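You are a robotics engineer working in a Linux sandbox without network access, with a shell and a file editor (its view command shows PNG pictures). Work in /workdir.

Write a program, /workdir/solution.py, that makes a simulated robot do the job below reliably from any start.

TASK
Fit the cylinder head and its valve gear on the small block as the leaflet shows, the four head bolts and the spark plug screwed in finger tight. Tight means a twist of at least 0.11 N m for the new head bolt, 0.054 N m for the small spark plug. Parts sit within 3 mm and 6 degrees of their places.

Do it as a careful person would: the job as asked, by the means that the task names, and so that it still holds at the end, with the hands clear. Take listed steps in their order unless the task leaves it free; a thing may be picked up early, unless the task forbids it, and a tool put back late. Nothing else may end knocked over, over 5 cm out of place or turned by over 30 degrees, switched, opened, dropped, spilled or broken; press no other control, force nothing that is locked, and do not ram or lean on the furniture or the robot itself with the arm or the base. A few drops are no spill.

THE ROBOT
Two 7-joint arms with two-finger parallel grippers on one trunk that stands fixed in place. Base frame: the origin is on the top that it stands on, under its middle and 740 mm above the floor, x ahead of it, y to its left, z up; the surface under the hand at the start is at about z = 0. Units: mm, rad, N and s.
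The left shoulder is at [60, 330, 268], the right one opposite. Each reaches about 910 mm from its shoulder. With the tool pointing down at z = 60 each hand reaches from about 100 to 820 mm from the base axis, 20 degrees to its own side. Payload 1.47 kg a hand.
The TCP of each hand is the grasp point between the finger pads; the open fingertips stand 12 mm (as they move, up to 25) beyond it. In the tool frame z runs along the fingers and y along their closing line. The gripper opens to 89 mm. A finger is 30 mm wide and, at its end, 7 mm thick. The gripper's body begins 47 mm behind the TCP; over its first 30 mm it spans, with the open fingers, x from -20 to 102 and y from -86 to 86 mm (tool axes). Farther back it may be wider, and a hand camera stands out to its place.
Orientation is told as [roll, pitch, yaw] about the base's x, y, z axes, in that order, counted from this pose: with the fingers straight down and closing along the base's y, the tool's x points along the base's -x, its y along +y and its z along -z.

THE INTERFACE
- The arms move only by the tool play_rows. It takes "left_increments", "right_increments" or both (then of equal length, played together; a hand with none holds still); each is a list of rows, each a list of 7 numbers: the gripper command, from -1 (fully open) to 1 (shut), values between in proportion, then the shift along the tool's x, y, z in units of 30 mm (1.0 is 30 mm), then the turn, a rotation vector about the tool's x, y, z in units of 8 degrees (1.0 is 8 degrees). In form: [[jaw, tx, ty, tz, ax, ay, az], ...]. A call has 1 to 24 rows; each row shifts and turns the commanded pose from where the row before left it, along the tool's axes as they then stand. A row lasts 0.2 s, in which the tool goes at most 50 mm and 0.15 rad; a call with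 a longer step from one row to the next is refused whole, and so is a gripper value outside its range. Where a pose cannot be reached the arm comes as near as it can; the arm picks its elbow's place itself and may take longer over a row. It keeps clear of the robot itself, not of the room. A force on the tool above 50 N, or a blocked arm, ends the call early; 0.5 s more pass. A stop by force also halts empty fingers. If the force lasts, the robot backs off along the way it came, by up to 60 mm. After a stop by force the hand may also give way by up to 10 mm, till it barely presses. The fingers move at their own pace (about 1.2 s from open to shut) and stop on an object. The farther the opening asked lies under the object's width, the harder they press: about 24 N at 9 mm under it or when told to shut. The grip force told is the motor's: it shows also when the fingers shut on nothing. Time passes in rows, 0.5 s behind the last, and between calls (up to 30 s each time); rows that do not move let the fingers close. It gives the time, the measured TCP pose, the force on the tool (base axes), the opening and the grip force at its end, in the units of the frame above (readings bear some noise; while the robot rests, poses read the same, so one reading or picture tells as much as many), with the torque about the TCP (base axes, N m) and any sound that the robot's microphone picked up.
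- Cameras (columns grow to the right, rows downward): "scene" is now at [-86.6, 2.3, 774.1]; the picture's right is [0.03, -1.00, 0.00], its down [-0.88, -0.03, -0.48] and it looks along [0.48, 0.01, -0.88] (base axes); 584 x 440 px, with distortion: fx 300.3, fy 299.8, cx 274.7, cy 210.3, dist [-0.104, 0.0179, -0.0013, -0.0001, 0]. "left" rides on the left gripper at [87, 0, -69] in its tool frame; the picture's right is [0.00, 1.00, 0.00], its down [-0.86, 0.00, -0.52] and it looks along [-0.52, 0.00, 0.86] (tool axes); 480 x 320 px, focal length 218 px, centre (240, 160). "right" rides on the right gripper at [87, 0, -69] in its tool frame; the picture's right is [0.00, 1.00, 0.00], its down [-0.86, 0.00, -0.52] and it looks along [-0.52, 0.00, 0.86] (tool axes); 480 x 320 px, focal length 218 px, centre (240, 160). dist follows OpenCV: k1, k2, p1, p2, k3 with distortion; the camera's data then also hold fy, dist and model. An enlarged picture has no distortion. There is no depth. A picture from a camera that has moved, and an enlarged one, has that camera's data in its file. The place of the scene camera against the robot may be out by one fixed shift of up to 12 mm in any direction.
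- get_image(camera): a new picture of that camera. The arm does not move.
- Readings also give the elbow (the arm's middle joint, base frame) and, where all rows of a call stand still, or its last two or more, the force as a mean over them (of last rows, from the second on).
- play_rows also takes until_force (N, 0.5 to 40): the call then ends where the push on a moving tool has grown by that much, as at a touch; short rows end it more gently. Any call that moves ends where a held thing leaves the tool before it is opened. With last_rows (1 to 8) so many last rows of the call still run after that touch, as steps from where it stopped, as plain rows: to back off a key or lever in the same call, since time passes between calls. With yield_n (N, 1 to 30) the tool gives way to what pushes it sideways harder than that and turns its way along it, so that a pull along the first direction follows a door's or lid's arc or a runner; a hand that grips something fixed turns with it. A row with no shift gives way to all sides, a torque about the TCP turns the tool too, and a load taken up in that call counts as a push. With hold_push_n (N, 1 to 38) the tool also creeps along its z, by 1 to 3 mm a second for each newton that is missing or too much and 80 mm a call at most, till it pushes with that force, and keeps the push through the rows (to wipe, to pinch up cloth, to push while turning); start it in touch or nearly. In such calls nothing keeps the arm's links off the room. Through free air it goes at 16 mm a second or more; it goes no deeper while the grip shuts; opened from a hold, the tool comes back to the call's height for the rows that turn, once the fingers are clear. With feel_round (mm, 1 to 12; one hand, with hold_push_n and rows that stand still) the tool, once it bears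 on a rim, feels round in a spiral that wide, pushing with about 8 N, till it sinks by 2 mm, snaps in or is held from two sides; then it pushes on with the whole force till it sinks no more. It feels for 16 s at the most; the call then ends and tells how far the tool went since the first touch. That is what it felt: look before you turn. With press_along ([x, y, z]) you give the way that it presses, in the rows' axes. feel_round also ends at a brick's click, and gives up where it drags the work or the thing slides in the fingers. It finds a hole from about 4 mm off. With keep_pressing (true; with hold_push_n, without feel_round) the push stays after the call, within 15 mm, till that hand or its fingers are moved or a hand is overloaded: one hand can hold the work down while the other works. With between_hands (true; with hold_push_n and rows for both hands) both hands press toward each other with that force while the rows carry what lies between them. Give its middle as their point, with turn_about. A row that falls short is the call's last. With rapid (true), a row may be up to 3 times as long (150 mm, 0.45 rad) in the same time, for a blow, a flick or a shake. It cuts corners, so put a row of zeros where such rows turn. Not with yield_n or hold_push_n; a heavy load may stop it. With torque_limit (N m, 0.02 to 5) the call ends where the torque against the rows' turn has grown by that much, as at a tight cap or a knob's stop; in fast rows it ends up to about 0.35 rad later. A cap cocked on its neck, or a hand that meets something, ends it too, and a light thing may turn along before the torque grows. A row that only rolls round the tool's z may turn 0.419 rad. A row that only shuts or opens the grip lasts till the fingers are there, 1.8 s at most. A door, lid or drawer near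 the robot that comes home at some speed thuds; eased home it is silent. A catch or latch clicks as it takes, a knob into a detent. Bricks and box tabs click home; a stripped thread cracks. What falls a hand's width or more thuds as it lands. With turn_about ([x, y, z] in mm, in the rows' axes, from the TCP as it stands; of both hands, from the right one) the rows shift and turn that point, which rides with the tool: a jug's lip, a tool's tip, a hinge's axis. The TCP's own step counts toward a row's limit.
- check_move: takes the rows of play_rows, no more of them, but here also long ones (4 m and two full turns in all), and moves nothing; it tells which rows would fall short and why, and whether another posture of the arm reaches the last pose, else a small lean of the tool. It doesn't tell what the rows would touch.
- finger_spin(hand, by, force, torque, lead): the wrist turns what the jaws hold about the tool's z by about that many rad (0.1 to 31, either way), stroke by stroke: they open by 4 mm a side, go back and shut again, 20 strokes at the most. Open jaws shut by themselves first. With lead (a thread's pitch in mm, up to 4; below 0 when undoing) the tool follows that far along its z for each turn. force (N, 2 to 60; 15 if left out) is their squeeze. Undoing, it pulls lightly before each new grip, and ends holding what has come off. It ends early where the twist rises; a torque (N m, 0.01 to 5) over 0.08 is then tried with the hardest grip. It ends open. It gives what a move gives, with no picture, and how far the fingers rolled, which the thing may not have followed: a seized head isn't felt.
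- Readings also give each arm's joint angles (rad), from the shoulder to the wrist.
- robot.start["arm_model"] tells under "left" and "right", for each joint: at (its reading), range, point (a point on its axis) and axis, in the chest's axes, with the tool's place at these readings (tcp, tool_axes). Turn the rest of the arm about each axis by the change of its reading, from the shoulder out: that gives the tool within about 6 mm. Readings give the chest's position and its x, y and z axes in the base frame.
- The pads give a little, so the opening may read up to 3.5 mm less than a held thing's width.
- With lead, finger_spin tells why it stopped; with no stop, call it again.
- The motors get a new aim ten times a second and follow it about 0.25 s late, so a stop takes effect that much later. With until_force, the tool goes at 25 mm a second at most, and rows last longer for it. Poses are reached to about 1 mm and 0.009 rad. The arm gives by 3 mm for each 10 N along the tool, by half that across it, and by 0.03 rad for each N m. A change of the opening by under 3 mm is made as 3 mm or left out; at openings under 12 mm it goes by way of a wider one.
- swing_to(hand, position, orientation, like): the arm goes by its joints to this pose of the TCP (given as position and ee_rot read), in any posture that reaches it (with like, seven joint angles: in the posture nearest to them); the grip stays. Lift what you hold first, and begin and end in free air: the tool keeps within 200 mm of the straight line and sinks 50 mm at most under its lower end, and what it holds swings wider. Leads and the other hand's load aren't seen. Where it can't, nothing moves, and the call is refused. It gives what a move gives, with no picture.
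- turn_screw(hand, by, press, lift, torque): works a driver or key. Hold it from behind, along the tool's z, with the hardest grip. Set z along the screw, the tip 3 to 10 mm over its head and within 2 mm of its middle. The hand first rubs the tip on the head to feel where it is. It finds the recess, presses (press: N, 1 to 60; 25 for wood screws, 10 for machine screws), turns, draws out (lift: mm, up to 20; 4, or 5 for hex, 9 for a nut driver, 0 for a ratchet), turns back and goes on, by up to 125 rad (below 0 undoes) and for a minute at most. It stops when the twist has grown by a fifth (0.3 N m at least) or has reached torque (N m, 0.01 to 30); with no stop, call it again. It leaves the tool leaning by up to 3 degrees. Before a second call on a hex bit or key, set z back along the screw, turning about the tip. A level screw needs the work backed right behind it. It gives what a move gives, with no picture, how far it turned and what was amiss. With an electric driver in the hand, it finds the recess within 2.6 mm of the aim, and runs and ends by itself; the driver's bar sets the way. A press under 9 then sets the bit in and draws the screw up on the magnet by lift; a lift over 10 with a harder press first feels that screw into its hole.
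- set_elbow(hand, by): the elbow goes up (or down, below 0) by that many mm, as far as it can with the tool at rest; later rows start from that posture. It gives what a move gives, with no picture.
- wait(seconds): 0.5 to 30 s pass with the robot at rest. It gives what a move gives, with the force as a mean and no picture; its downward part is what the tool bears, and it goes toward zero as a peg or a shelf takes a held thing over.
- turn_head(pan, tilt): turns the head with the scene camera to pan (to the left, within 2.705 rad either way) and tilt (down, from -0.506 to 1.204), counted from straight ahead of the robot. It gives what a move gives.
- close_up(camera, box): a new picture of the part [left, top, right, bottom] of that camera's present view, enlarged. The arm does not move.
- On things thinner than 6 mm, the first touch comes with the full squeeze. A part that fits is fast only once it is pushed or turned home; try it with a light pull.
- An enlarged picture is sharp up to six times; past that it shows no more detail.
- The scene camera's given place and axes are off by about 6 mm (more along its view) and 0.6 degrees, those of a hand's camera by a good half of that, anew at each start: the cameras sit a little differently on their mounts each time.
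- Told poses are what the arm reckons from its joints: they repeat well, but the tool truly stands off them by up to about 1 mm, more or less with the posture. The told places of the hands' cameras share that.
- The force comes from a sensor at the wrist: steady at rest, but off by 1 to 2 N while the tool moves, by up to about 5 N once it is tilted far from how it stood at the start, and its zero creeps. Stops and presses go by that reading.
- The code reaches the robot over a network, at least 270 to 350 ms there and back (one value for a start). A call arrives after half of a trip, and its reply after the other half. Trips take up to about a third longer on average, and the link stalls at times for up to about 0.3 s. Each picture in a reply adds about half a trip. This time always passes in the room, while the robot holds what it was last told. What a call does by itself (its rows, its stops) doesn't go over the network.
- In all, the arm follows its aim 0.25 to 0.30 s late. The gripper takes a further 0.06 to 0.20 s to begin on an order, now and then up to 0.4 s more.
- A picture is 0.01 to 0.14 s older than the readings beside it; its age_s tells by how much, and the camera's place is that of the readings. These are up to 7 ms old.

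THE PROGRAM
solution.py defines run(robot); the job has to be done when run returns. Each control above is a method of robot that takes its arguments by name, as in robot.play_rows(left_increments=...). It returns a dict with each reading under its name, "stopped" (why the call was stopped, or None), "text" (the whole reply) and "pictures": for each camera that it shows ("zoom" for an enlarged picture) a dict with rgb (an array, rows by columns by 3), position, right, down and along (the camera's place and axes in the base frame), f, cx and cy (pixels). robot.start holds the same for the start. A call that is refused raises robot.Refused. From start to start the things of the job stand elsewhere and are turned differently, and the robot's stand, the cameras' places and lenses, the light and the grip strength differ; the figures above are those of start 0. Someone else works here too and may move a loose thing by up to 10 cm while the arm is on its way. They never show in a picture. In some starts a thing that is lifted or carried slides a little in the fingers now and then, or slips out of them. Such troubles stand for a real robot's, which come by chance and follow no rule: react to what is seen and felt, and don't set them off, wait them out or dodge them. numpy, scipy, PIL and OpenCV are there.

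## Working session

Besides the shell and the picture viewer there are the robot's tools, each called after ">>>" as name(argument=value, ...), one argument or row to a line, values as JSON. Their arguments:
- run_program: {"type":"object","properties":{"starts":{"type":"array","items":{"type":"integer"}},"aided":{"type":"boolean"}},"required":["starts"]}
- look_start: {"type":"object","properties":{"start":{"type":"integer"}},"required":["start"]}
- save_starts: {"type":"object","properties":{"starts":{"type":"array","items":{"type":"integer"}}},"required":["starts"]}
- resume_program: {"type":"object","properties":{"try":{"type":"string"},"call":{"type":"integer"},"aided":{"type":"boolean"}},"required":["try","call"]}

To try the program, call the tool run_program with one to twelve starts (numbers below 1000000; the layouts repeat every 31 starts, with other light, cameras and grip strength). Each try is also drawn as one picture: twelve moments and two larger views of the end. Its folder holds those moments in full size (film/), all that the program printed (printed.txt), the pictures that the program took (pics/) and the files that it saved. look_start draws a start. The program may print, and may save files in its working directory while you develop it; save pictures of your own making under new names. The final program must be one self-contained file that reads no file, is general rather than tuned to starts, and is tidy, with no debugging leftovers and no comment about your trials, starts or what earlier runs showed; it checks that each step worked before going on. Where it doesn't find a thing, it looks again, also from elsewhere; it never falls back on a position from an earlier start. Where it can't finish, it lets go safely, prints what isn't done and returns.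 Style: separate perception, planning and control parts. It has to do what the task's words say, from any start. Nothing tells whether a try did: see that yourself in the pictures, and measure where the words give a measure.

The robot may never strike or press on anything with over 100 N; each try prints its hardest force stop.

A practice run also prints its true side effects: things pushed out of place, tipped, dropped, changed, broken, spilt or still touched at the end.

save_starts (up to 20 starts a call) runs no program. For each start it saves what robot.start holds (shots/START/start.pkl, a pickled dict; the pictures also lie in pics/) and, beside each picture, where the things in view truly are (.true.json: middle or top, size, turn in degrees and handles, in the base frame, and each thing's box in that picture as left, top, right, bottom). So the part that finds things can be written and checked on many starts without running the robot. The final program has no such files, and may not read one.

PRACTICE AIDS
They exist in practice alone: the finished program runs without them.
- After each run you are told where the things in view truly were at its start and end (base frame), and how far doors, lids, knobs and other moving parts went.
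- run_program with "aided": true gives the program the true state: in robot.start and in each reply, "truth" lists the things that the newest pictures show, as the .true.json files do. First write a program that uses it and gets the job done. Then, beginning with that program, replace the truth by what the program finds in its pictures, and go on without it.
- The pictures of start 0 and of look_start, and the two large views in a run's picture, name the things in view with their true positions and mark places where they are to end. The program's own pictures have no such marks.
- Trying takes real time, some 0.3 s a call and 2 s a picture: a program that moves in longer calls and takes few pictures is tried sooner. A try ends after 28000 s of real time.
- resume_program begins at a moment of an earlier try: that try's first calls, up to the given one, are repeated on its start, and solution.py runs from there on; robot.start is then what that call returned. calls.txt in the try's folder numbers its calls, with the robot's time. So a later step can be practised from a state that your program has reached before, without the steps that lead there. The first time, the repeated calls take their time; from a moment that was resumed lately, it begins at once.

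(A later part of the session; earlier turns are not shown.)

>>> run_program(
  starts=[14,18,8,10,15,16,19,20,1,7,3,9],
  aided=true,
)

```text
start 14: the program ran to its end; ended at 2120 s after 944 calls; force stops 0; side effects: none; picture: runs/026_start14/film.png
truly, at the start (base frame, mm): head dowel middle [549.0, -326.0, 12.0], turned 55.0 degrees; head gasket middle [386.0, 169.0, 15.0], turned -94.0 degrees; small cylinder head middle [154.0, 107.0, 23.0], turned 64.0 degrees; valve spring middle [366.0, -80.0, 11.0], turned -85.0 degrees; bucket tappet middle [354.0, -419.0, 8.0], turned 37.0 degrees; valve spring middle [365.0, -177.0, 11.0], turned -160.0 degrees; bucket tappet middle [438.0, -420.0, 8.0], turned -14.0 degrees; short camshaft middle [199.0, 254.0, 26.0], turned -95.0 degrees; camshaft cap middle [439.0, 310.0, 7.0], turned -22.0 degrees; camshaft cap middle [371.0, 303.0, 7.0], turned 98.0 degrees; head washer middle [385.0, -233.0, 16.0], turned -91.0 degrees; head washer middle [384.0, -275.0, 16.0], turned -91.0 degrees; head washer middle [384.0, -317.0, 16.0], turned -91.0 degrees; head washer middle [383.0, -359.0, 16.0], turned -91.0 degrees; new head bolt middle [450.0, -223.0, 49.0], turned -90.0 degrees; new head bolt middle [450.0, -271.0, 49.0], turned -73.0 degrees
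truly, at the end (base frame, mm): head dowel middle [250.0, -94.0, 80.0], turned -169.0 degrees; head gasket middle [285.0, -70.0, 81.0], turned -90.0 degrees; small cylinder head middle [286.0, -70.0, 105.0], turned -90.0 degrees; valve spring middle [286.0, -85.0, 105.0], turned 9.0 degrees; bucket tappet middle [286.0, -56.0, 110.0], turned 138.0 degrees; valve spring middle [286.0, -56.0, 105.0], turned -171.0 degrees; bucket tappet middle [286.0, -85.0, 110.0], turned 165.0 degrees; short camshaft middle [286.0, -67.0, 127.0], turned -90.0 degrees; camshaft cap middle [285.0, -32.0, 135.0], turned -90.0 degrees; camshaft cap middle [285.0, -108.0, 135.0], turned 91.0 degrees; head washer middle [305.0, -32.0, 143.0], turned 3.0 degrees; head washer middle [265.0, -108.0, 143.0], turned 75.0 degrees; head washer middle [264.0, -32.0, 143.0], turned -7.0 degrees; new head bolt middle [265.0, -32.0, 114.0], turned 17.0 degrees; new head bolt middle [305.0, -108.0, 114.0], turned -108.0 degrees; new head bolt middle [265.0, -108.0, 114.0], turned 18.0 degrees

start 18: the program ran to its end; ended at 761 s after 669 calls; force stops 0; side effects: none; picture: runs/026_start18/film.png
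truly, at the start (base frame, mm): head dowel middle [323.0, -44.0, 20.0], turned 43.0 degrees; head gasket middle [389.0, 224.0, 15.0], turned -84.0 degrees; small cylinder head middle [73.0, 206.0, 23.0], turned -170.0 degrees; valve spring middle [309.0, -341.0, 11.0], turned -80.0 degrees; bucket tappet middle [560.0, -120.0, 8.0], turned -47.0 degrees; valve spring middle [475.0, -333.0, 11.0], turned -178.0 degrees; bucket tappet middle [290.0, -195.0, 8.0], turned 106.0 degrees; short camshaft middle [441.0, 490.0, 17.0], turned -110.0 degrees; camshaft cap middle [204.0, 342.0, 7.0], turned -83.0 degrees; camshaft cap middle [220.0, 159.0, 7.0], turned -51.0 degrees; head washer middle [365.0, -159.0, 16.0], turned -101.0 degrees; head washer middle [358.0, -200.0, 16.0], turned -101.0 degrees; head washer middle [350.0, -241.0, 16.0], turned -101.0 degrees; head washer middle [342.0, -282.0, 16.0], turned -101.0 degrees; new head bolt middle [435.0, -143.0, 49.0], turned -90.0 degrees; new head bolt middle [435.0, -191.0, 49.0], turned -73.0 degrees
truly, at the end (base frame, mm): head gasket middle [285.0, 30.0, 81.0], turned -90.0 degrees; small cylinder head middle [333.0, 238.0, 34.0], turned -61.0 degrees; valve spring middle [309.0, -341.0, 11.0], turned -80.0 degrees; bucket tappet middle [560.0, -120.0, 8.0], turned -47.0 degrees; valve spring middle [475.0, -333.0, 11.0], turned -178.0 degrees; bucket tappet middle [290.0, -195.0, 8.0], turned 106.0 degrees; short camshaft middle [441.0, 490.0, 17.0], turned -110.0 degrees; camshaft cap middle [204.0, 342.0, 7.0], turned -83.0 degrees; camshaft cap middle [220.0, 159.0, 7.0], turned -51.0 degrees; head washer middle [365.0, -159.0, 16.0], turned -101.0 degrees; head washer middle [358.0, -200.0,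 16.0], turned -101.0 degrees; head washer middle [350.0, -241.0, 16.0], turned -101.0 degrees; head washer middle [342.0, -282.0, 16.0], turned -101.0 degrees; new head bolt middle [435.0, -143.0, 49.0], turned -90.0 degrees; new head bolt middle [435.0, -191.0, 49.0], turned -73.0 degrees; new head bolt middle [435.0, -239.0, 49.0], turned -56.0 degrees
Trying again: the head is not where it was.
Stopped: no head is in sight. Not done: fit a head; fit a spring; fit a spring; fit a tappet; fit a tappet; fit a camshaft; fit a cap; fit a cap; fit a washer; fit a washer; fit a washer; fit a washer; fit a bolt; fit a bolt; fit a bolt; fit a bolt; fit a plug.

start 8: the program ran to its end; ended at 1824 s after 766 calls; force stops 0; side effects: none; picture: runs/026_start8/film.png
truly, at the start (base frame, mm): head dowel middle [432.0, -110.0, 12.0], turned -54.0 degrees; head gasket middle [402.0, 173.0, 15.0], turned -72.0 degrees; small cylinder head middle [142.0, 175.0, 23.0], turned 153.0 degrees; valve spring middle [188.0, -236.0, 11.0], turned 82.0 degrees; bucket tappet middle [359.0, -194.0, 8.0], turned 7.0 degrees; valve spring middle [484.0, -10.0, 11.0], turned 37.0 degrees; bucket tappet middle [63.0, -204.0, 8.0], turned 85.0 degrees; short camshaft middle [475.0, 305.0, 17.0], turned -177.0 degrees; camshaft cap middle [301.0, 464.0, 7.0], turned -38.0 degrees; camshaft cap middle [406.0, 422.0, 7.0], turned 113.0 degrees; head washer middle [424.0, -190.0, 16.0], turned -96.0 degrees; head washer middle [420.0, -232.0, 16.0], turned -96.0 degrees; head washer middle [416.0, -273.0, 16.0], turned -96.0 degrees; head washer middle [412.0, -315.0, 16.0], turned -96.0 degrees; new head bolt middle [490.0, -207.0, 49.0], turned -90.0 degrees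; new head bolt middle [489.0, -255.0, 49.0], turned -73.0 degrees
truly, at the end (base frame, mm): head dowel middle [300.0, -44.0, 80.0], turned -79.0 degrees; head gasket middle [335.0, -20.0, 81.0], turned -90.0 degrees; small cylinder head middle [336.0, -20.0, 105.0], turned -90.0 degrees; bucket tappet middle [336.0, -7.0, 110.0], turned 68.0 degrees; valve spring middle [336.0, -6.0, 105.0], turned 79.0 degrees; bucket tappet middle [336.0, -34.0, 110.0], turned -96.0 degrees; short camshaft middle [336.0, -17.0, 128.0], turned -90.0 degrees; camshaft cap middle [336.0, 18.0, 135.0], turned -90.0 degrees; camshaft cap middle [335.0, -58.0, 135.0], turned 90.0 degrees; head washer middle [315.0, -58.0, 143.0], turned 69.0 degrees; head washer middle [355.0, 18.0, 143.0], turned 6.0 degrees; head washer middle [356.0, -58.0, 143.0], turned 117.0 degrees; head washer middle [315.0, 18.0, 143.0], turned -120.0 degrees; new head bolt middle [315.0, 18.0, 114.0], turned 15.0 degrees; new head bolt middle [315.0, -58.0, 114.0], turned -43.0 degrees; new head bolt middle [355.0, -58.0, 114.0], turned -43.0 degrees

start 10: the program ran to its end; ended at 1160 s after 882 calls; force stops 0; side effects: none; picture: runs/026_start10/film.png
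truly, at the start (base frame, mm): head dowel middle [445.0, -204.0, 12.0], turned -122.0 degrees; head dowel middle [472.0, -652.0, 12.0], turned 51.0 degrees; head gasket middle [431.0, 5.0, 15.0], turned -80.0 degrees; small cylinder head middle [123.0, -80.0, 23.0], turned 67.0 degrees; valve spring middle [197.0, -269.0, 11.0], turned -85.0 degrees; bucket tappet middle [560.0, -568.0, 8.0], turned -76.0 degrees; valve spring middle [238.0, -222.0, 11.0], turned 124.0 degrees; short camshaft middle [218.0, 208.0, 17.0], turned -117.0 degrees; camshaft cap middle [428.0, -138.0, 7.0], turned -151.0 degrees; camshaft cap middle [570.0, 122.0, 7.0], turned -8.0 degrees; head washer middle [430.0, -361.0, 16.0], turned -98.0 degrees; head washer middle [424.0, -403.0, 16.0], turned -98.0 degrees; head washer middle [418.0, -445.0, 16.0], turned -98.0 degrees; head washer middle [413.0, -486.0, 16.0], turned -98.0 degrees; new head bolt middle [498.0, -358.0, 49.0], turned -91.0 degrees; new head bolt middle [496.0, -406.0, 49.0], turned -74.0 degrees
truly, at the end (base frame, mm): head dowel middle [370.0, -175.0, 80.0], turned -34.0 degrees; head gasket middle [335.0, -219.0, 81.0], turned -90.0 degrees; small cylinder head middle [335.0, -220.0, 105.0], turned -90.0 degrees; valve spring middle [335.0, -233.0, 105.0], turned 116.0 degrees; bucket tappet middle [335.0, -206.0, 110.0], turned 46.0 degrees; valve spring middle [335.0, -205.0, 105.0], turned -129.0 degrees; bucket tappet middle [335.0, -235.0, 117.0], turned -165.0 degrees; short camshaft middle [218.0, 208.0, 17.0], turned -117.0 degrees; camshaft cap middle [428.0, -138.0, 7.0], turned -151.0 degrees; camshaft cap middle [570.0, 122.0, 7.0], turned -8.0 degrees; head washer middle [430.0, -361.0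, 16.0], turned -98.0 degrees; head washer middle [424.0, -403.0, 16.0], turned -98.0 degrees; head washer middle [418.0, -445.0, 16.0], turned -98.0 degrees; head washer middle [413.0, -486.0, 16.0], turned -98.0 degrees; new head bolt middle [498.0, -358.0, 49.0], turned -91.0 degrees; new head bolt middle [496.0, -406.0, 49.0], turned -74.0 degrees
Trying again: the tappet is not where it was.
Trying again: the tappet is not where it was.
Stopped: no tappet is in sight. Not done: fit a tappet; fit a camshaft; fit a cap; fit a cap; fit a washer; fit a washer; fit a washer; fit a washer; fit a bolt; fit a bolt; fit a bolt; fit a bolt; fit a plug.

start 15: the program ran to its end; ended at 1896 s after 840 calls; force stops 0; side effects: none; picture: runs/026_start15/film.png
truly, at the start (base frame, mm): head dowel middle [634.0, -253.0, 12.0], turned -175.0 degrees; head dowel middle [472.0, -75.0, 12.0], turned 143.0 degrees; head gasket middle [461.0, 189.0, 15.0], turned -93.0 degrees; small cylinder head middle [309.0, 199.0, 23.0], turned -73.0 degrees; valve spring middle [363.0, -399.0, 11.0], turned -16.0 degrees; bucket tappet middle [560.0, -251.0, 8.0], turned -44.0 degrees; valve spring middle [229.0, 27.0, 11.0], turned 48.0 degrees; bucket tappet middle [499.0, -113.0, 8.0], turned -114.0 degrees; short camshaft middle [251.0, 380.0, 26.0], turned -102.0 degrees; camshaft cap middle [482.0, 306.0, 7.0], turned -81.0 degrees; camshaft cap middle [98.0, 153.0, 7.0], turned 16.0 degrees; head washer middle [418.0, -188.0, 16.0], turned -120.0 degrees; head washer middle [397.0, -225.0, 16.0], turned -120.0 degrees; head washer middle [376.0, -261.0, 16.0], turned -120.0 degrees; head washer middle [355.0, -297.0, 16.0], turned -120.0 degrees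; new head bolt middle [485.0, -178.0, 49.0], turned -88.0 degrees
truly, at the end (base frame, mm): head dowel middle [300.0, -44.0, 80.0], turned 11.0 degrees; head dowel middle [370.0, 25.0, 80.0], turned -145.0 degrees; head gasket middle [335.0, -20.0, 81.0], turned -90.0 degrees; small cylinder head middle [336.0, -20.0, 105.0], turned -90.0 degrees; bucket tappet middle [336.0, -5.0, 110.0], turned -89.0 degrees; bucket tappet middle [336.0, -34.0, 110.0], turned -43.0 degrees; short camshaft middle [336.0, -17.0, 127.0], turned -90.0 degrees; camshaft cap middle [336.0, 18.0, 135.0], turned -90.0 degrees; camshaft cap middle [336.0, -58.0, 135.0], turned 90.0 degrees; head washer middle [315.0, 17.0, 143.0], turned -117.0 degrees; head washer middle [315.0, -58.0, 143.0], turned 2.0 degrees; head washer middle [355.0, 18.0, 143.0], turned -59.0 degrees; new head bolt middle [315.0, 18.0, 114.0], turned 12.0 degrees; new head bolt middle [355.0, -58.0, 114.0], turned 12.0 degrees; new head bolt middle [315.0, -58.0, 114.0], turned -47.0 degrees; new head bolt middle [355.0, 18.0, 114.0], turned 16.0 degrees
Trying again: the camshaft slipped out of the fingers.

start 16: the program ran to its end; ended at 1941 s after 838 calls; force stops 0; side effects: none; picture: runs/026_start16/film.png
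truly, at the start (base frame, mm): head dowel middle [303.0, -329.0, 12.0], turned 59.0 degrees; head dowel middle [235.0, -83.0, 12.0], turned -62.0 degrees; head gasket middle [455.0, 114.0, 15.0], turned -68.0 degrees; small cylinder head middle [128.0, 124.0, 23.0], turned -120.0 degrees; valve spring middle [460.0, -115.0, 11.0], turned -22.0 degrees; bucket tappet middle [565.0, -251.0, 8.0], turned 115.0 degrees; valve spring middle [412.0, -404.0, 11.0], turned -158.0 degrees; bucket tappet middle [322.0, -249.0, 8.0], turned -125.0 degrees; short camshaft middle [357.0, 330.0, 26.0], turned -76.0 degrees; camshaft cap middle [479.0, 288.0, 7.0], turned -26.0 degrees; camshaft cap middle [473.0, 395.0, 7.0], turned 46.0 degrees; head washer middle [425.0, -182.0, 16.0], turned -90.0 degrees; head washer middle [425.0, -224.0, 16.0], turned -90.0 degrees; head washer middle [425.0, -266.0, 16.0], turned -90.0 degrees; head washer middle [425.0, -308.0, 16.0], turned -90.0 degrees; new head bolt middle [488.0, -167.0, 49.0], turned -87.0 degrees
truly, at the end (base frame, mm): head dowel middle [300.0, -44.0, 80.0], turned 101.0 degrees; head gasket middle [335.0, -20.0, 81.0], turned -90.0 degrees; small cylinder head middle [334.0, -19.0, 105.0], turned -90.0 degrees; valve spring middle [334.0, -5.0, 105.0], turned 167.0 degrees; bucket tappet middle [335.0, -33.0, 110.0], turned 136.0 degrees; bucket tappet middle [335.0, -5.0, 110.0], turned -44.0 degrees; short camshaft middle [335.0, -17.0, 128.0], turned -90.0 degrees; camshaft cap middle [335.0, -57.0, 135.0], turned -90.0 degrees; camshaft cap middle [335.0, 18.0, 135.0], turned -88.0 degrees; head washer middle [315.0, -58.0, 143.0], turned 64.0 degrees; head washer middle [355.0, 18.0, 143.0], turned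 9.0 degrees; head washer middle [315.0, 18.0, 143.0], turned -54.0 degrees; head washer middle [355.0, -58.0, 143.0], turned 56.0 degrees; new head bolt middle [315.0, 18.0, 114.0], turned 18.0 degrees; new head bolt middle [355.0, -58.0, 114.0], turned -103.0 degrees; new head bolt middle [315.0, -58.0, 114.0], turned 19.0 degrees
Trying again: the washer slipped out of the fingers.
Trying again: the plug slipped out of the fingers.

start 19: the program ran to its end; ended at 2061 s after 928 calls; force stops 0; side effects: none; picture: runs/026_start19/film.png
truly, at the start (base frame, mm): head dowel middle [264.0, -34.0, 12.0], turned -59.0 degrees; head dowel middle [291.0, -348.0, 12.0], turned -75.0 degrees; head gasket middle [415.0, 255.0, 15.0], turned -105.0 degrees; small cylinder head middle [280.0, 200.0, 23.0], turned -74.0 degrees; valve spring middle [384.0, -373.0, 11.0], turned 107.0 degrees; bucket tappet middle [428.0, -59.0, 8.0], turned -25.0 degrees; valve spring middle [164.0, -90.0, 11.0], turned 23.0 degrees; bucket tappet middle [189.0, -6.0, 8.0], turned -5.0 degrees; short camshaft middle [368.0, 552.0, 17.0], turned 46.0 degrees; camshaft cap middle [227.0, 419.0, 7.0], turned -4.0 degrees; camshaft cap middle [416.0, 403.0, 7.0], turned -160.0 degrees; head washer middle [428.0, -138.0, 16.0], turned -92.0 degrees; head washer middle [426.0, -180.0, 16.0], turned -92.0 degrees; head washer middle [424.0, -222.0, 16.0], turned -92.0 degrees; head washer middle [423.0, -264.0, 16.0], turned -92.0 degrees; new head bolt middle [495.0, -178.0, 49.0], turned -93.0 degrees
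truly, at the end (base frame, mm): head dowel middle [300.0, 6.0, 80.0], turned -2.0 degrees; head gasket middle [335.0, 30.0, 81.0], turned -90.0 degrees; small cylinder head middle [336.0, 31.0, 105.0], turned -90.0 degrees; bucket tappet middle [336.0, 17.0, 110.0], turned 96.0 degrees; bucket tappet middle [335.0, 45.0, 110.0], turned 16.0 degrees; short camshaft middle [336.0, 34.0, 127.0], turned -90.0 degrees; camshaft cap middle [335.0, -8.0, 135.0], turned -90.0 degrees; camshaft cap middle [336.0, 68.0, 135.0], turned 90.0 degrees; head washer middle [355.0, 68.0, 143.0], turned -77.0 degrees; head washer middle [315.0, -9.0, 143.0], turned 111.0 degrees; head washer middle [355.0, -8.0, 143.0], turned 116.0 degrees; head washer middle [315.0, 68.0, 143.0], turned -3.0 degrees; new head bolt middle [355.0, 68.0, 114.0], turned -101.0 degrees; new head bolt middle [315.0, -8.0, 114.0], turned -44.0 degrees; new head bolt middle [315.0, 68.0, 114.0], turned -43.0 degrees; new head bolt middle [355.0, -8.0, 114.0], turned 15.0 degrees
Trying again: the camshaft slipped out of the fingers.
Trying again: the camshaft slipped out of the fingers.
Trying again: the washer does not go in.
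Trying again: the washer does not go in.

start 20: the program ran to its end; ended at 288 s after 185 calls; force stops 0; side effects: none; picture: runs/026_start20/film.png
truly, at the start (base frame, mm): head dowel middle [486.0, -55.0, 12.0], turned -11.0 degrees; head gasket middle [354.0, 116.0, 15.0], turned -83.0 degrees; small cylinder head middle [192.0, 142.0, 23.0], turned 17.0 degrees; valve spring middle [432.0, -110.0, 11.0], turned -6.0 degrees; bucket tappet middle [392.0, -468.0, 8.0], turned -75.0 degrees; valve spring middle [503.0, -141.0, 11.0], turned -133.0 degrees; bucket tappet middle [173.0, -146.0, 8.0], turned -117.0 degrees; short camshaft middle [266.0, 283.0, 26.0], turned -118.0 degrees; camshaft cap middle [550.0, 217.0, 7.0], turned 42.0 degrees; camshaft cap middle [202.0, -23.0, 7.0], turned -86.0 degrees; head washer middle [431.0, -277.0, 16.0], turned -107.0 degrees; head washer middle [419.0, -317.0, 16.0], turned -107.0 degrees; head washer middle [407.0, -357.0, 16.0], turned -107.0 degrees; head washer middle [395.0, -397.0, 16.0], turned -107.0 degrees; new head bolt middle [498.0, -214.0, 49.0], turned -90.0 degrees; new head bolt middle [498.0, -262.0, 49.0], turned -73.0 degrees
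truly, at the end (base frame, mm): head dowel middle [486.0, -55.0, 12.0], turned -11.0 degrees; head gasket middle [354.0, 116.0, 15.0], turned -83.0 degrees; small cylinder head middle [192.0, 142.0, 23.0], turned 17.0 degrees; valve spring middle [432.0, -110.0, 11.0], turned -6.0 degrees; bucket tappet middle [392.0, -468.0, 8.0], turned -75.0 degrees; valve spring middle [503.0, -141.0, 11.0], turned -133.0 degrees; bucket tappet middle [173.0, -146.0, 8.0], turned -117.0 degrees; short camshaft middle [266.0, 283.0, 26.0], turned -118.0 degrees; camshaft cap middle [550.0, 217.0, 7.0], turned 42.0 degrees; camshaft cap middle [202.0, -23.0, 7.0], turned -86.0 degrees; head washer middle [431.0, -277.0, 16.0], turned -107.0 degrees; head washer middle [419.0, -317.0, 16.0], turned -107.0 degrees; head washer middle [407.0, -357.0, 16.0], turned -107.0 degrees; head washer middle [395.0, -397.0, 16.0], turned -107.0 degrees; new head bolt middle [498.0, -214.0, 49.0], turned -90.0 degrees; new head bolt middle [498.0, -262.0, 49.0], turned -73.0 degrees
Trying again: the fingers missed the dowel.
Trying again: the dowel is not where it was.
Trying again: no way to take the dowel.
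Trying again: no way to take the dowel.
Trying again: no way to take the dowel.
Trying again: no way to take the dowel.
Trying again: no way to take the dowel.
Trying again: no way to take the dowel.
Trying again: no way to take the dowel.
Trying again: no way to take the dowel.
Stopped: the dowel could not be fitted. Not done: fit a dowel; fit a gasket; fit a head; fit a spring; fit a spring; fit a tappet; fit a tappet; fit a camshaft; fit a cap; fit a cap; fit a washer; fit a washer; fit a washer; fit a washer; fit a bolt; fit a bolt; fit a bolt; fit a bolt; fit a plug.

start 1: the program ran to its end; ended at 2073 s after 923 calls; force stops 0; side effects: none; picture: runs/026_start1/film.png
truly, at the start (base frame, mm): head dowel middle [360.0, -341.0, 12.0], turned 115.0 degrees; head dowel middle [368.0, -456.0, 12.0], turned -173.0 degrees; head gasket middle [326.0, 199.0, 15.0], turned -79.0 degrees; small cylinder head middle [166.0, 111.0, 23.0], turned -112.0 degrees; valve spring middle [81.0, -217.0, 11.0], turned 144.0 degrees; bucket tappet middle [132.0, -46.0, 8.0], turned 179.0 degrees; valve spring middle [416.0, 115.0, 11.0], turned 63.0 degrees; bucket tappet middle [436.0, -94.0, 8.0], turned -25.0 degrees; short camshaft middle [204.0, 395.0, 17.0], turned 32.0 degrees; camshaft cap middle [445.0, 260.0, 7.0], turned 51.0 degrees; camshaft cap middle [481.0, 344.0, 7.0], turned 42.0 degrees; head washer middle [425.0, -182.0, 16.0], turned -90.0 degrees; head washer middle [425.0, -224.0, 16.0], turned -90.0 degrees; head washer middle [425.0, -266.0, 16.0], turned -90.0 degrees; head washer middle [425.0, -308.0, 16.0], turned -90.0 degrees; new head bolt middle [488.0, -203.0, 49.0], turned -87.0 degrees
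truly, at the end (base frame, mm): head dowel middle [300.0, -44.0, 80.0], turned -153.0 degrees; head gasket middle [335.0, -20.0, 81.0], turned -90.0 degrees; small cylinder head middle [335.0, -20.0, 105.0], turned -90.0 degrees; bucket tappet middle [335.0, -6.0, 110.0], turned -165.0 degrees; valve spring middle [335.0, -6.0, 105.0], turned 17.0 degrees; bucket tappet middle [334.0, -34.0, 110.0], turned 128.0 degrees; short camshaft middle [335.0, -17.0, 127.0], turned -90.0 degrees; camshaft cap middle [334.0, -58.0, 135.0], turned -90.0 degrees; camshaft cap middle [335.0, 18.0, 135.0], turned -89.0 degrees; head washer middle [315.0, -58.0, 143.0], turned 68.0 degrees; head washer middle [355.0, 17.0, 143.0], turned 14.0 degrees; head washer middle [315.0, 18.0, 143.0], turned 158.0 degrees; head washer middle [355.0, -58.0, 143.0], turned 137.0 degrees; new head bolt middle [315.0, 18.0, 114.0], turned -48.0 degrees; new head bolt middle [315.0, -58.0, 114.0], turned -45.0 degrees; new head bolt middle [355.0, -58.0, 114.0], turned -46.0 degrees
Trying again: the fingers missed the washer.

start 7: the program ran to its end; ended at 575 s after 373 calls; force stops 0; side effects: none; picture: runs/026_start7/film.png
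truly, at the start (base frame, mm): head dowel middle [268.0, -168.0, 12.0], turned 53.0 degrees; head gasket middle [409.0, 406.0, 15.0], turned -94.0 degrees; small cylinder head middle [402.0, 601.0, 23.0], turned -43.0 degrees; bucket tappet middle [185.0, 265.0, 8.0], turned -173.0 degrees; valve spring middle [138.0, 240.0, 11.0], turned 95.0 degrees; bucket tappet middle [424.0, 237.0, 8.0], turned -127.0 degrees; head washer middle [355.0, 94.0, 16.0], turned -81.0 degrees; head washer middle [362.0, 53.0, 16.0], turned -81.0 degrees; head washer middle [368.0, 11.0, 16.0], turned -81.0 degrees; head washer middle [375.0, -30.0, 16.0], turned -81.0 degrees; new head bolt middle [447.0, 59.0, 49.0], turned -93.0 degrees; new head bolt middle [445.0, 11.0, 49.0], turned -76.0 degrees; new head bolt middle [443.0, -37.0, 49.0], turned -59.0 degrees; new head bolt middle [441.0, -85.0, 49.0], turned -42.0 degrees; small spark plug middle [278.0, -21.0, 43.0], turned -91.0 degrees; gasket rest middle [409.0, 406.0, 7.0], turned -94.0 degrees
truly, at the end (base frame, mm): head gasket middle [285.0, 230.0, 81.0], turned -90.0 degrees; small cylinder head middle [286.0, 230.0, 105.0], turned -90.0 degrees; valve spring middle [285.0, 216.0, 105.0], turned 24.0 degrees; bucket tappet middle [159.0, 358.0, 8.0], turned -175.0 degrees; bucket tappet middle [286.0, 244.0, 110.0], turned -130.0 degrees; camshaft cap middle [185.0, 481.0, 7.0], turned 116.0 degrees; camshaft cap middle [91.0, 579.0, 7.0], turned -68.0 degrees; new head bolt middle [447.0, 59.0, 49.0], turned -93.0 degrees; new head bolt middle [445.0, 11.0, 49.0], turned -76.0 degrees; new head bolt middle [443.0, -37.0, 49.0], turned -59.0 degrees; new head bolt middle [441.0, -85.0, 49.0], turned -42.0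 degrees; small spark plug middle [278.0, -21.0, 43.0], turned -91.0 degrees; pin rack middle [250.0, -705.0, 8.0], turned -90.0 degrees; camshaft cradle middle [271.0, 580.0, 14.0], turned -89.0 degrees; washer rest middle [340.0, -705.0, 7.0], turned -90.0 degrees
Trying again: the fingers met something.
Trying again: the tappet has moved.
Trying again: the tappet is not where it was.
Trying again: the tappet did not come up.
Stopped: the tappet cannot be put back. Not done: fit a tappet; fit a camshaft; fit a cap; fit a cap; fit a washer; fit a washer; fit a washer; fit a washer; fit a bolt; fit a bolt; fit a bolt; fit a bolt; fit a plug.

start 3: the program ran to its end; ended at 2001 s after 922 calls; force stops 2, the hardest at 50 N; side effects: none; picture: runs/026_start3/film.png
truly, at the start (base frame, mm): head dowel middle [467.0, -6.0, 12.0], turned 152.0 degrees; head dowel middle [356.0, -309.0, 12.0], turned 169.0 degrees; head gasket middle [394.0, 242.0, 15.0], turned -108.0 degrees; small cylinder head middle [172.0, -38.0, 23.0], turned 6.0 degrees; valve spring middle [198.0, 79.0, 11.0], turned -143.0 degrees; bucket tappet middle [317.0, -146.0, 8.0], turned 89.0 degrees; valve spring middle [441.0, 86.0, 11.0], turned 122.0 degrees; bucket tappet middle [349.0, -274.0, 8.0], turned -98.0 degrees; short camshaft middle [231.0, 465.0, 17.0], turned -79.0 degrees; camshaft cap middle [530.0, 394.0, 7.0], turned -74.0 degrees; camshaft cap middle [269.0, 300.0, 7.0], turned -107.0 degrees; head washer middle [414.0, -138.0, 16.0], turned -92.0 degrees; head washer middle [412.0, -180.0, 16.0], turned -92.0 degrees; head washer middle [411.0, -222.0, 16.0], turned -92.0 degrees; head washer middle [410.0, -264.0, 16.0], turned -92.0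 degrees; new head bolt middle [499.0, -84.0, 49.0], turned -92.0 degrees
truly, at the end (base frame, mm): head dowel middle [370.0, 75.0, 80.0], turned -146.0 degrees; head dowel middle [300.0, 6.0, 80.0], turned -126.0 degrees; head gasket middle [335.0, 30.0, 81.0], turned -90.0 degrees; small cylinder head middle [336.0, 30.0, 105.0], turned -90.0 degrees; bucket tappet middle [336.0, 16.0, 110.0], turned 149.0 degrees; valve spring middle [335.0, 17.0, 105.0], turned -178.0 degrees; bucket tappet middle [336.0, 44.0, 110.0], turned -20.0 degrees; short camshaft middle [336.0, 34.0, 127.0], turned -90.0 degrees; camshaft cap middle [336.0, 68.0, 135.0], turned 90.0 degrees; camshaft cap middle [335.0, -8.0, 135.0], turned 90.0 degrees; head washer middle [315.0, -8.0, 143.0], turned 2.0 degrees; new head bolt middle [355.0, -8.0, 114.0], turned -108.0 degrees; new head bolt middle [315.0, -8.0, 114.0], turned 14.0 degrees; new head bolt middle [355.0, 68.0, 114.0], turned -109.0 degrees; new head bolt middle [315.0, 68.0, 114.0], turned -49.0 degrees; small spark plug middle [309.0, 30.0, 127.0], turned -40.0 degrees

start 9: the program ran to its end; ended at 1923 s after 810 calls; force stops 0; side effects: none; picture: runs/026_start9/film.png
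truly, at the start (base frame, mm): head dowel middle [319.0, -95.0, 12.0], turned 97.0 degrees; head gasket middle [376.0, 336.0, 15.0], turned -107.0 degrees; small cylinder head middle [213.0, 274.0, 23.0], turned -160.0 degrees; valve spring middle [161.0, 53.0, 11.0], turned 152.0 degrees; bucket tappet middle [414.0, 109.0, 8.0], turned -75.0 degrees; valve spring middle [207.0, -61.0, 11.0], turned -76.0 degrees; bucket tappet middle [244.0, -309.0, 8.0], turned -146.0 degrees; short camshaft middle [395.0, 200.0, 21.0], turned -152.0 degrees; camshaft cap middle [401.0, 513.0, 7.0], turned -66.0 degrees; camshaft cap middle [193.0, 391.0, 7.0], turned 44.0 degrees; head washer middle [364.0, -32.0, 16.0], turned -89.0 degrees; head washer middle [364.0, -74.0, 16.0], turned -89.0 degrees; head washer middle [365.0, -116.0, 16.0], turned -89.0 degrees; head washer middle [365.0, -158.0, 16.0], turned -89.0 degrees; new head bolt middle [445.0, 34.0, 49.0], turned -89.0 degrees; new head bolt middle [446.0, -14.0, 49.0], turned -72.0 degrees
truly, at the end (base frame, mm): head dowel middle [320.0, 175.0, 80.0], turned 101.0 degrees; head dowel middle [250.0, 106.0, 80.0], turned -139.0 degrees; head gasket middle [285.0, 130.0, 81.0], turned -91.0 degrees; small cylinder head middle [285.0, 130.0, 105.0], turned -91.0 degrees; bucket tappet middle [285.0, 144.0, 110.0], turned 134.0 degrees; valve spring middle [285.0, 116.0, 105.0], turned -114.0 degrees; bucket tappet middle [285.0, 116.0, 110.0], turned -41.0 degrees; short camshaft middle [285.0, 134.0, 127.0], turned -91.0 degrees; camshaft cap middle [285.0, 168.0, 135.0], turned 89.0 degrees; camshaft cap middle [284.0, 92.0, 135.0], turned -91.0 degrees; head washer middle [305.0, 92.0, 143.0], turned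 179.0 degrees; head washer middle [265.0, 167.0, 143.0], turned -116.0 degrees; head washer middle [265.0, 91.0, 143.0], turned -178.0 degrees; head washer middle [305.0, 168.0, 143.0], turned -77.0 degrees; new head bolt middle [265.0, 92.0, 114.0], turned -107.0 degrees; new head bolt middle [305.0, 92.0, 114.0], turned -108.0 degrees
Trying again: the tappet has moved.
Trying again: the tappet is not where it was.
```

```bash
cd /workdir; sed -n '26,60p' runs/026_start18/log.txt | cut -c1-230; echo; awk '/way tappet/{f=1} f' runs/026_start10/log.txt | cut -c1-230 | head -60
```

```text
 202   279  502   placed #84 gasket off[0.1 0.2 0. ] roll0.0 true[0.2 0.2 0. ] t0 ok
 206   283  505   examined #85 head [ 72.3 205.4  23. ] true[0.7 0.6 0. ] t0
 207   286  506    set_elbow l [] at[ 82. 160. 191.] STOP=None | left hand out of reach, approached as far as the arm can: row 1
 209   286  506 way head left lean-24 hold1 tw-12 open30 g[-38.   6.  62.] crowd0 SPOT[340. 240.   0.]
 212   291  508    set_elbow l [] at[111. 206.  92.] STOP=None | left hand out of reach, approached as far as the arm can: row 1
 213   291  508   confirmed #86 [ 72.3 205.4  23. ] true[0.7 0.6 0. ] t0
 222   302  513   gripped #87 head [ 72.3 205.6  23. ] w17.9 F[-0.2 -0.8  0.4] true[-0.3  0.4 -0. ] t0
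 224   304  515   lifted #88 head [ 72.1 206.9  53.1] w17.9 F[-0.7 -0.3 -5. ] true[ 0.9  0.1 -1.1] t1
 226   310  519   entry #89 head [343.4 239.2  35.8] w17.9 F[-2.5 -1.3  7.7] true[ 0.6 -0.2  0.2] t3
 231   320  524   lowered left=10.3 aside[-6.9 -0.7]
 249   340  549 SEEK head [340. 240.  23.] False []
 249   340  549 SETBACK the head is not where it was
 384   454  632 SURVEY missing [('head', 1)]
 458   538  687 SURVEY missing [('head', 1)]
 593   658  808 SURVEY missing [('head', 1)]
 667   741  864 SURVEY missing [('head', 1)]
 667   741  864 DEFEAT no head is in sight
 669   760  867 END ['fit a head', 'fit a spring', 'fit a spring', 'fit a tappet', 'fit a tappet', 'fit a camshaft', 'fit a cap', 'fit a cap', 'fit a washer', 'fit a washer', 'fit a washer', 'fit a washer', 'fit a bolt', 'fit a bo

 295   433  652 way tappet right lean0 hold0 tw-5 open34 g[-4.  2. 33.] crowd0 seat tilt0
 298   438  653   confirmed #108 [ 560.5 -567.2    8.2] true[-0.5 -0.8 -0.2] t0
 304   446  656   gripped #109 tappet [ 560.2 -567.7    8.2] w21.1 F[ 0.  -0.2  0. ] true[ 0.8 -0.3  0.8] t0
 306   448  658   lifted #110 tappet [ 559.5 -567.4   37.9] w21.1 F[ 0.1 -0.1  0. ] true[ 0.5 -0.6  0.1] t0
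 308   454  662   entry #111 tappet [ 335.  -204.6  127.2] w21.1 F[ 0.2  0.  -0.1] true[-0.   0.6  0.8] t0
 311   461  691   lowered left=7.6 aside[ 0.6 -0.7]
 312   463  713    play_rows r ['hold_push_n', 'feel_round'] at[ 335. -209.  139.] STOP=stopped in row 9 (right hand): it sank and bears again, or is held from two sides; the commanded pose is now the measured one | the right tool
 313   466  727   lowered left=0.6 aside[ 0.  -0.2]
 320   471  746   placed #114 tappet off[-0.1  0.1  0. ] roll0.0 true[-0.  -1.1 -0.1] t0 ok
 324   479  752   examined #115 tappet [ 206.2 -488.7    8.2] true[-0.2 -1.3 -0.2] t0
 325   482  756    set_elbow r [] at[ 178. -460.  164.] STOP=None | right hand out of reach, approached as far as the arm can: row 1
 327   482  757 way tappet right lean0 hold0 tw2 open34 g[ 4. -4. 33.] crowd0 seat tilt0
 330   487  758    set_elbow r [] at[ 209. -492.   63.] STOP=None | right hand out of reach, approached as far as the arm can: row 1
 331   487  759   confirmed #116 [ 206.2 -488.7    8.2] true[-0.2 -1.3 -0.2] t0
 336   494  762   gripped #117 tappet [ 206.1 -488.8    8.3] w22.1 F[ 0.1 -0.1  0. ] true[ 0.9 -0.2 -0.3] t0
 338   496  763   lifted #118 tappet [ 206.2 -488.3   38.4] w22.1 F[ 0.2  0.  -0.2] true[ 0.8 -0.7 -0.4] t0
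 340   501  766   entry #119 tappet [ 334.7 -231.4  129.3] w22.1 F[ 0.  -0.1 -0.1] true[ 0.3  0.4 -0.3] t0
 344   512  816   lowered left=5.2 aside[0.3 0.2]
 351   517  825   placed #122 tappet off[-4.9 -0.1  4.2] roll0.0 true[ 0.1 -4.1  4.6] t25 AGAIN
 355   552  918   examined #123 tappet [ 334.9 -227.2  114.4] true[ 0.1 -3.8  4.6] t25
 357   552  982 way tappet right lean0 hold0 tw70 open34 g[ 0.  0. 33.] crowd6 SPOT[240.  40.   0.]
 360   586  983   confirmed #124 [ 334.9 -227.2  114.4] true[ 0.1 -3.8  4.6] t25
 365   593  990   gripped #125 tappet [ 334.5 -227.3  114.4] w22.1 F[0.5 0.1 0.2] true[ 0.5 -3.7  4.6] t24
 367   595  996   lifted #126 tappet [ 334.4 -227.3  144.2] w22.1 F[ 0.2  0.  -0.5] true[ 0.6 -3.7  4.8] t24
 369   599  999   entry #127 tappet [238.8  40.7  16.4] w22.1 F[ 0.1  0.2 -0.6] true[-0.8 -3.7  4.6] t24
 371   603 1001   lowered left=-0.8 aside[ 0.7 -0.1]
 383   615 1009 SEEK tappet [240.  40.   8.] True [array([239.,  31.,   8.])]
 383   615 1009 SETBACK the tappet is not where it was
 387   622 1012   examined #133 tappet [239.   30.2   8.2] true[-0.  -0.2 -0.2] t0
 389   622 1015 way tappet right lean0 hold0 tw-4 open34 g[ 2.  4. 33.] crowd0 seat tilt0
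 392   628 1017   confirmed #134 [239.   30.2   8.2] true[-0.  -0.2 -0.2] t0
 397   635 1019   gripped #135 tappet [238.7  30.4   8.3] w21.8 F[ 0.2  0.2 -0.2] true[-0.7 -0.4 -0.3] t0
 399   637 1020   lifted #136 tappet [238.   30.3  38.2] w21.8 F[ 0.4  0.2 -0.6] true[ 0.  -0.3 -0.2] t0
 401   642 1023   entry #137 tappet [ 335.6 -230.9  129.1] w21.8 F[ 0.1  0.1 -0.4] true[ 0.4 -0.1 -0.1] t0
 406   652 1051   lowered left=9.6 aside[1.4 0.3]
 407   655 1071    play_rows r ['hold_push_n', 'feel_round'] at[ 335. -226.  142.] STOP=stopped in row 10 (right hand): it sank and bears again, or is held from two sides; the commanded pose is now the measured one | the right too
 409   659 1095   lowered left=2.1 aside[0.5 0.9]
 416   665 1101   placed #140 tappet off[-5.3  0.5  6.8] roll0.0 true[ 0.5 -5.3  0. ] t18 AGAIN
 420   677 1113   examined #141 tappet [ 335.3 -228.8  117. ] true[ 0.7 -3.2  0. ] t18
 422   677 1123 way tappet right lean0 hold0 tw69 open34 g[ 3.  4. 33.] crowd0 seat tilt0
 425   689 1124   confirmed #142 [ 335.5 -228.3  120.4] true[ 0.5 -3.7 -3.4] t18
 429   696 1131   gripped #143 tappet [ 335.4 -228.3  120.4] w21.1 F[0.4 0.  0. ] true[-0.4 -3.7 -3.4] t18
 431   698 1136   lifted #144 tappet [ 335.3 -228.   149.9] w21.1 F[ 0.5  0.2 -0.4] true[-0.3 -4.  -2.9] t18
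 433   700 1139   entry #145 tappet [ 335.5 -231.7  130. ] w21.1 F[-0.2  0.2  2. ] true[-0.5 -3.3 -3. ] t17
 437   706 1169   lowered left=16.5 aside[0.7 0.3]
 438   714 1202    play_rows r ['hold_push_n', 'feel_round'] at[ 335. -229.  144.] STOP=stopped in row 10 (right hand): it sank and bears again, or is held from two sides; the commanded pose is now the measured one | the right too
 439   716 1214   lowered left=5.1 aside[ 0.5 -1.9]
 446   722 1224   placed #148 tappet off[6.4 0.4 0. ] roll0.0 true[-0.4  3.5  6.9] t18 AGAIN
 462   750 1252 SEEK tappet [ 335. -239.  110.] False []
 462   750 1252 SETBACK the tappet is not where it was
 597   860 1327 SURVEY missing [('tappet', 1)]
 671   942 1368 SURVEY missing [('tappet', 1)]
 806  1063 1431 SURVEY missing [('tappet', 1)]
 880  1143 1470 SURVEY missing [('tappet', 1)]
 880  1143 1470 DEFEAT no tappet is in sight
 882  1160 1473 END ['fit a tappet', 'fit a camshaft', 'fit a cap', 'fit a cap', 'fit a washer', 'fit a washer', 'fit a washer', 'fit a washer', 'fit a bolt', 'fit a bolt', 'fit a bolt', 'fit a bolt', 'fit a plug']
```

```bash
cd /workdir; cut -c1-230 runs/026_start20/log.txt | head -30; echo; awk '/way tappet/{f=1} f' runs/026_start7/log.txt | cut -c1-300 | head -60
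```

```text
 117   136  416 bearings [('right', array([ 334.7, -120.3,    0. ]), -89.9), ('left', array([ 334.9, -119.6,    0. ]), -90.1)] missing []
 124   184  431   examined #61 dowel [ 239.9 -170.4   12. ] true[0.1 0.4 0. ] t0
 125   186  432    set_elbow r [] at[ 188. -186.  100.] STOP=None | right hand out of reach, approached as far as the arm can: row 1
 127   186  433 way dowel right lean0 hold0 tw-27 open22 g[ 0.  0. 39.] crowd0 seat tilt0
 130   191  434    set_elbow r [] at[ 240. -171.   69.] STOP=None | right hand out of reach, approached as far as the arm can: row 1
 131   191  435   confirmed #62 [ 239.9 -170.4   12. ] true[0.1 0.4 0. ] t0
 136   198  437   gripped #63 dowel [ 240.  -170.7   12. ] w10.0 F[-0.1  0.2 -0.2] true?
 138   200  439   lifted #64 dowel [ 239.7 -169.9   42.2] w10.0 F[-0.3  0.  -0.5] true[ 0.3 -0.1 -0.2] t0
 140   203  440   entry #65 dowel [370.3 -75.7  95.8] w10.0 F[-0.2  0.1 -0.4] true[-0.3 -0.3  0.2] t0
 143   210  443   lowered left=-0.4 aside[0.5 0.9]
 150   215  446   placed #68 dowel off[-0.1  0.4  0. ] roll0.0 true[0.  0.2 0. ] t0 ok
 154   223  464   examined #69 dowel [ 280.5 -116.4   20. ] true?
 156   223  471 way dowel right lean0 hold0 tw-46 open22 g[-11.   0.  39.] crowd123 seat tilt0
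 159   232  472   confirmed #70 [ 280.5 -116.4   20. ] true?
 166   243  475 SETBACK the fingers missed the dowel
 173   247  480 SEEK dowel [ 281. -116.   20.] True [array([ 224., -261.,    5.])]
 183   278  539 SEEK dowel [ 224. -261.    5.] True [array([  70., -257.,    5.])]
 183   278  539 SETBACK the dowel is not where it was
 185   288  541 SETBACK no way to take the dowel
 185   288  541 SETBACK no way to take the dowel
 185   288  541 SETBACK no way to take the dowel
 185   288  541 SETBACK no way to take the dowel
 185   288  541 SETBACK no way to take the dowel
 185   288  541 SETBACK no way to take the dowel
 185   288  541 SETBACK no way to take the dowel
 185   288  541 SETBACK no way to take the dowel
 185   288  541 DEFEAT the dowel could not be fitted
 185   288  541 END ['fit a dowel', 'fit a gasket', 'fit a head', 'fit a spring', 'fit a spring', 'fit a tappet', 'fit a tappet', 'fit a camshaft', 'fit a cap', 'fit a cap', 'fit a washer', 'fit a washer', 'fit a washer', 'fit a w

 303   432  607 way tappet left lean0 hold0 tw-75 open34 g[ 0. -5. 33.] crowd0 seat tilt0
 306   437  608   confirmed #110 [423.4 236.6   8.2] true[ 0.6  0.4 -0.2] t0
 309   442  610   gripped #111 tappet [423.  236.6   8.3] w21.6 F[-0.3 -0.5 -0.1] true[ 0.   0.4 -0.3] t0
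 311   444  612   lifted #112 tappet [423.6 237.   37.7] w21.6 F[-0.1 -0.5 -0.5] true[ 0.4 -0.   0.3] t0
 313   447  614   entry #113 tappet [285.7 244.2 129.4] w21.6 F[ 0.  -0.4 -0.9] true[ 0.3 -0.2 -0.4] t0
 314   451  621   lowered left=0.3 aside[-0.  -0.3]
 321   457  631   placed #116 tappet off[0.3 0.1 0. ] roll0.0 true[ 0.3  0.2 -0.2] t0 ok
 325   469  640   examined #117 tappet [185.5 265.3   8.2] true[-0.5 -0.3 -0.2] t0
 326   475  650    set_elbow l [] at[186. 218. 129.] STOP=None | left hand out of reach, approached as far as the arm can: row 1
 328   475  651 way tappet left lean45 hold0 tw92 open34 g[-5. -9. 37.] crowd10 seat tilt45
 331   482  652    set_elbow l [] at[180. 256.  66.] STOP=None | left hand out of reach, approached as far as the arm can: row 1
 332   482  653 SETBACK the tappet has moved
 342   496  671 SEEK tappet [185. 265.   8.] True [array([158., 357.,   8.])]
 342   496  671 SETBACK the tappet is not where it was
 346   502  675   examined #124 tappet [157.8 356.5   8.2] true[ 0.2 -0.5 -0.2] t0
 347   506  676    set_elbow l [] at[236. 377. 214.] STOP=None | left hand out of reach, approached as far as the arm can: row 1
 348   506  677    check_move l [] at[236. 377. 214.] STOP=None | left hand would fall short: row 6, 7 (row 6: the arm would meet the robot's body; short by 35.0 mm and 0.0 rad; another posture of the arm reaches the last pose)
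 349   535  752    set_elbow l [] at[236. 377. 214.] STOP=None | left hand out of reach, approached as far as the arm can: row 1
 351   535  753 way tappet left lean-24 hold0 tw-0 open34 g[ 5.  1. 37.] crowd0 seat tilt24
 354   541  755    set_elbow l [] at[164. 358.  68.] STOP=None | left hand out of reach, approached as far as the arm can: row 1
 355   541  755   confirmed #125 [157.8 356.5   8.2] true[ 0.2 -0.5 -0.2] t0
 361   549  758   gripped #126 tappet [157.8 356.5   8.3] w21.6 F[-0.2 -0.6  0. ] true[ 0.2  0.5 -0.3] t0
 362   551  759    play_rows l [] at[164. 358.  50.] STOP=None | left hand out of reach, approached as far as the arm can: row 2 (row 2: the arm would meet the robot's body; short by 8.0 mm and 0.0 rad)
 363   551  760   lifted #127 tappet [158.7 357.   20.3] w21.6 F[-0.2 -0.5 -0.4] true[ 0.3  0.  -0.3] t0
 363   551  760 SETBACK the tappet did not come up
 364   553  761    play_rows l [] at[164. 358.  50.] STOP=None | left hand out of reach, approached as far as the arm can: row 1 (row 1: the arm would meet the robot's body; short by 38.0 mm and 0.0 rad)
 365   554  761    play_rows l [] at[164. 358.  50.] STOP=None | left hand out of reach, approached as far as the arm can: row 1 (row 1: the arm would meet the robot's body; short by 25.0 mm and 0.0 rad)
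 366   555  762    play_rows l [] at[164. 358.  50.] STOP=None | left hand out of reach, approached as far as the arm can: row 1 (row 1: the arm would meet the robot's body; short by 38.0 mm and 0.0 rad)
 367   556  762    play_rows l [] at[164. 358.  50.] STOP=None | left hand out of reach, approached as far as the arm can: row 1 (row 1: the arm would meet the robot's body; short by 25.0 mm and 0.0 rad)
 367   556  762 SETBACK the left arm did not get through
 367   556  762 DEFEAT the tappet cannot be put back
 369   566  768   lowered left=37.7 aside[0.2 0. ]
 373   575  771 END ['fit a tappet', 'fit a camshaft', 'fit a cap', 'fit a cap', 'fit a washer', 'fit a washer', 'fit a washer', 'fit a washer', 'fit a bolt', 'fit a bolt', 'fit a bolt', 'fit a bolt', 'fit a plug']
```

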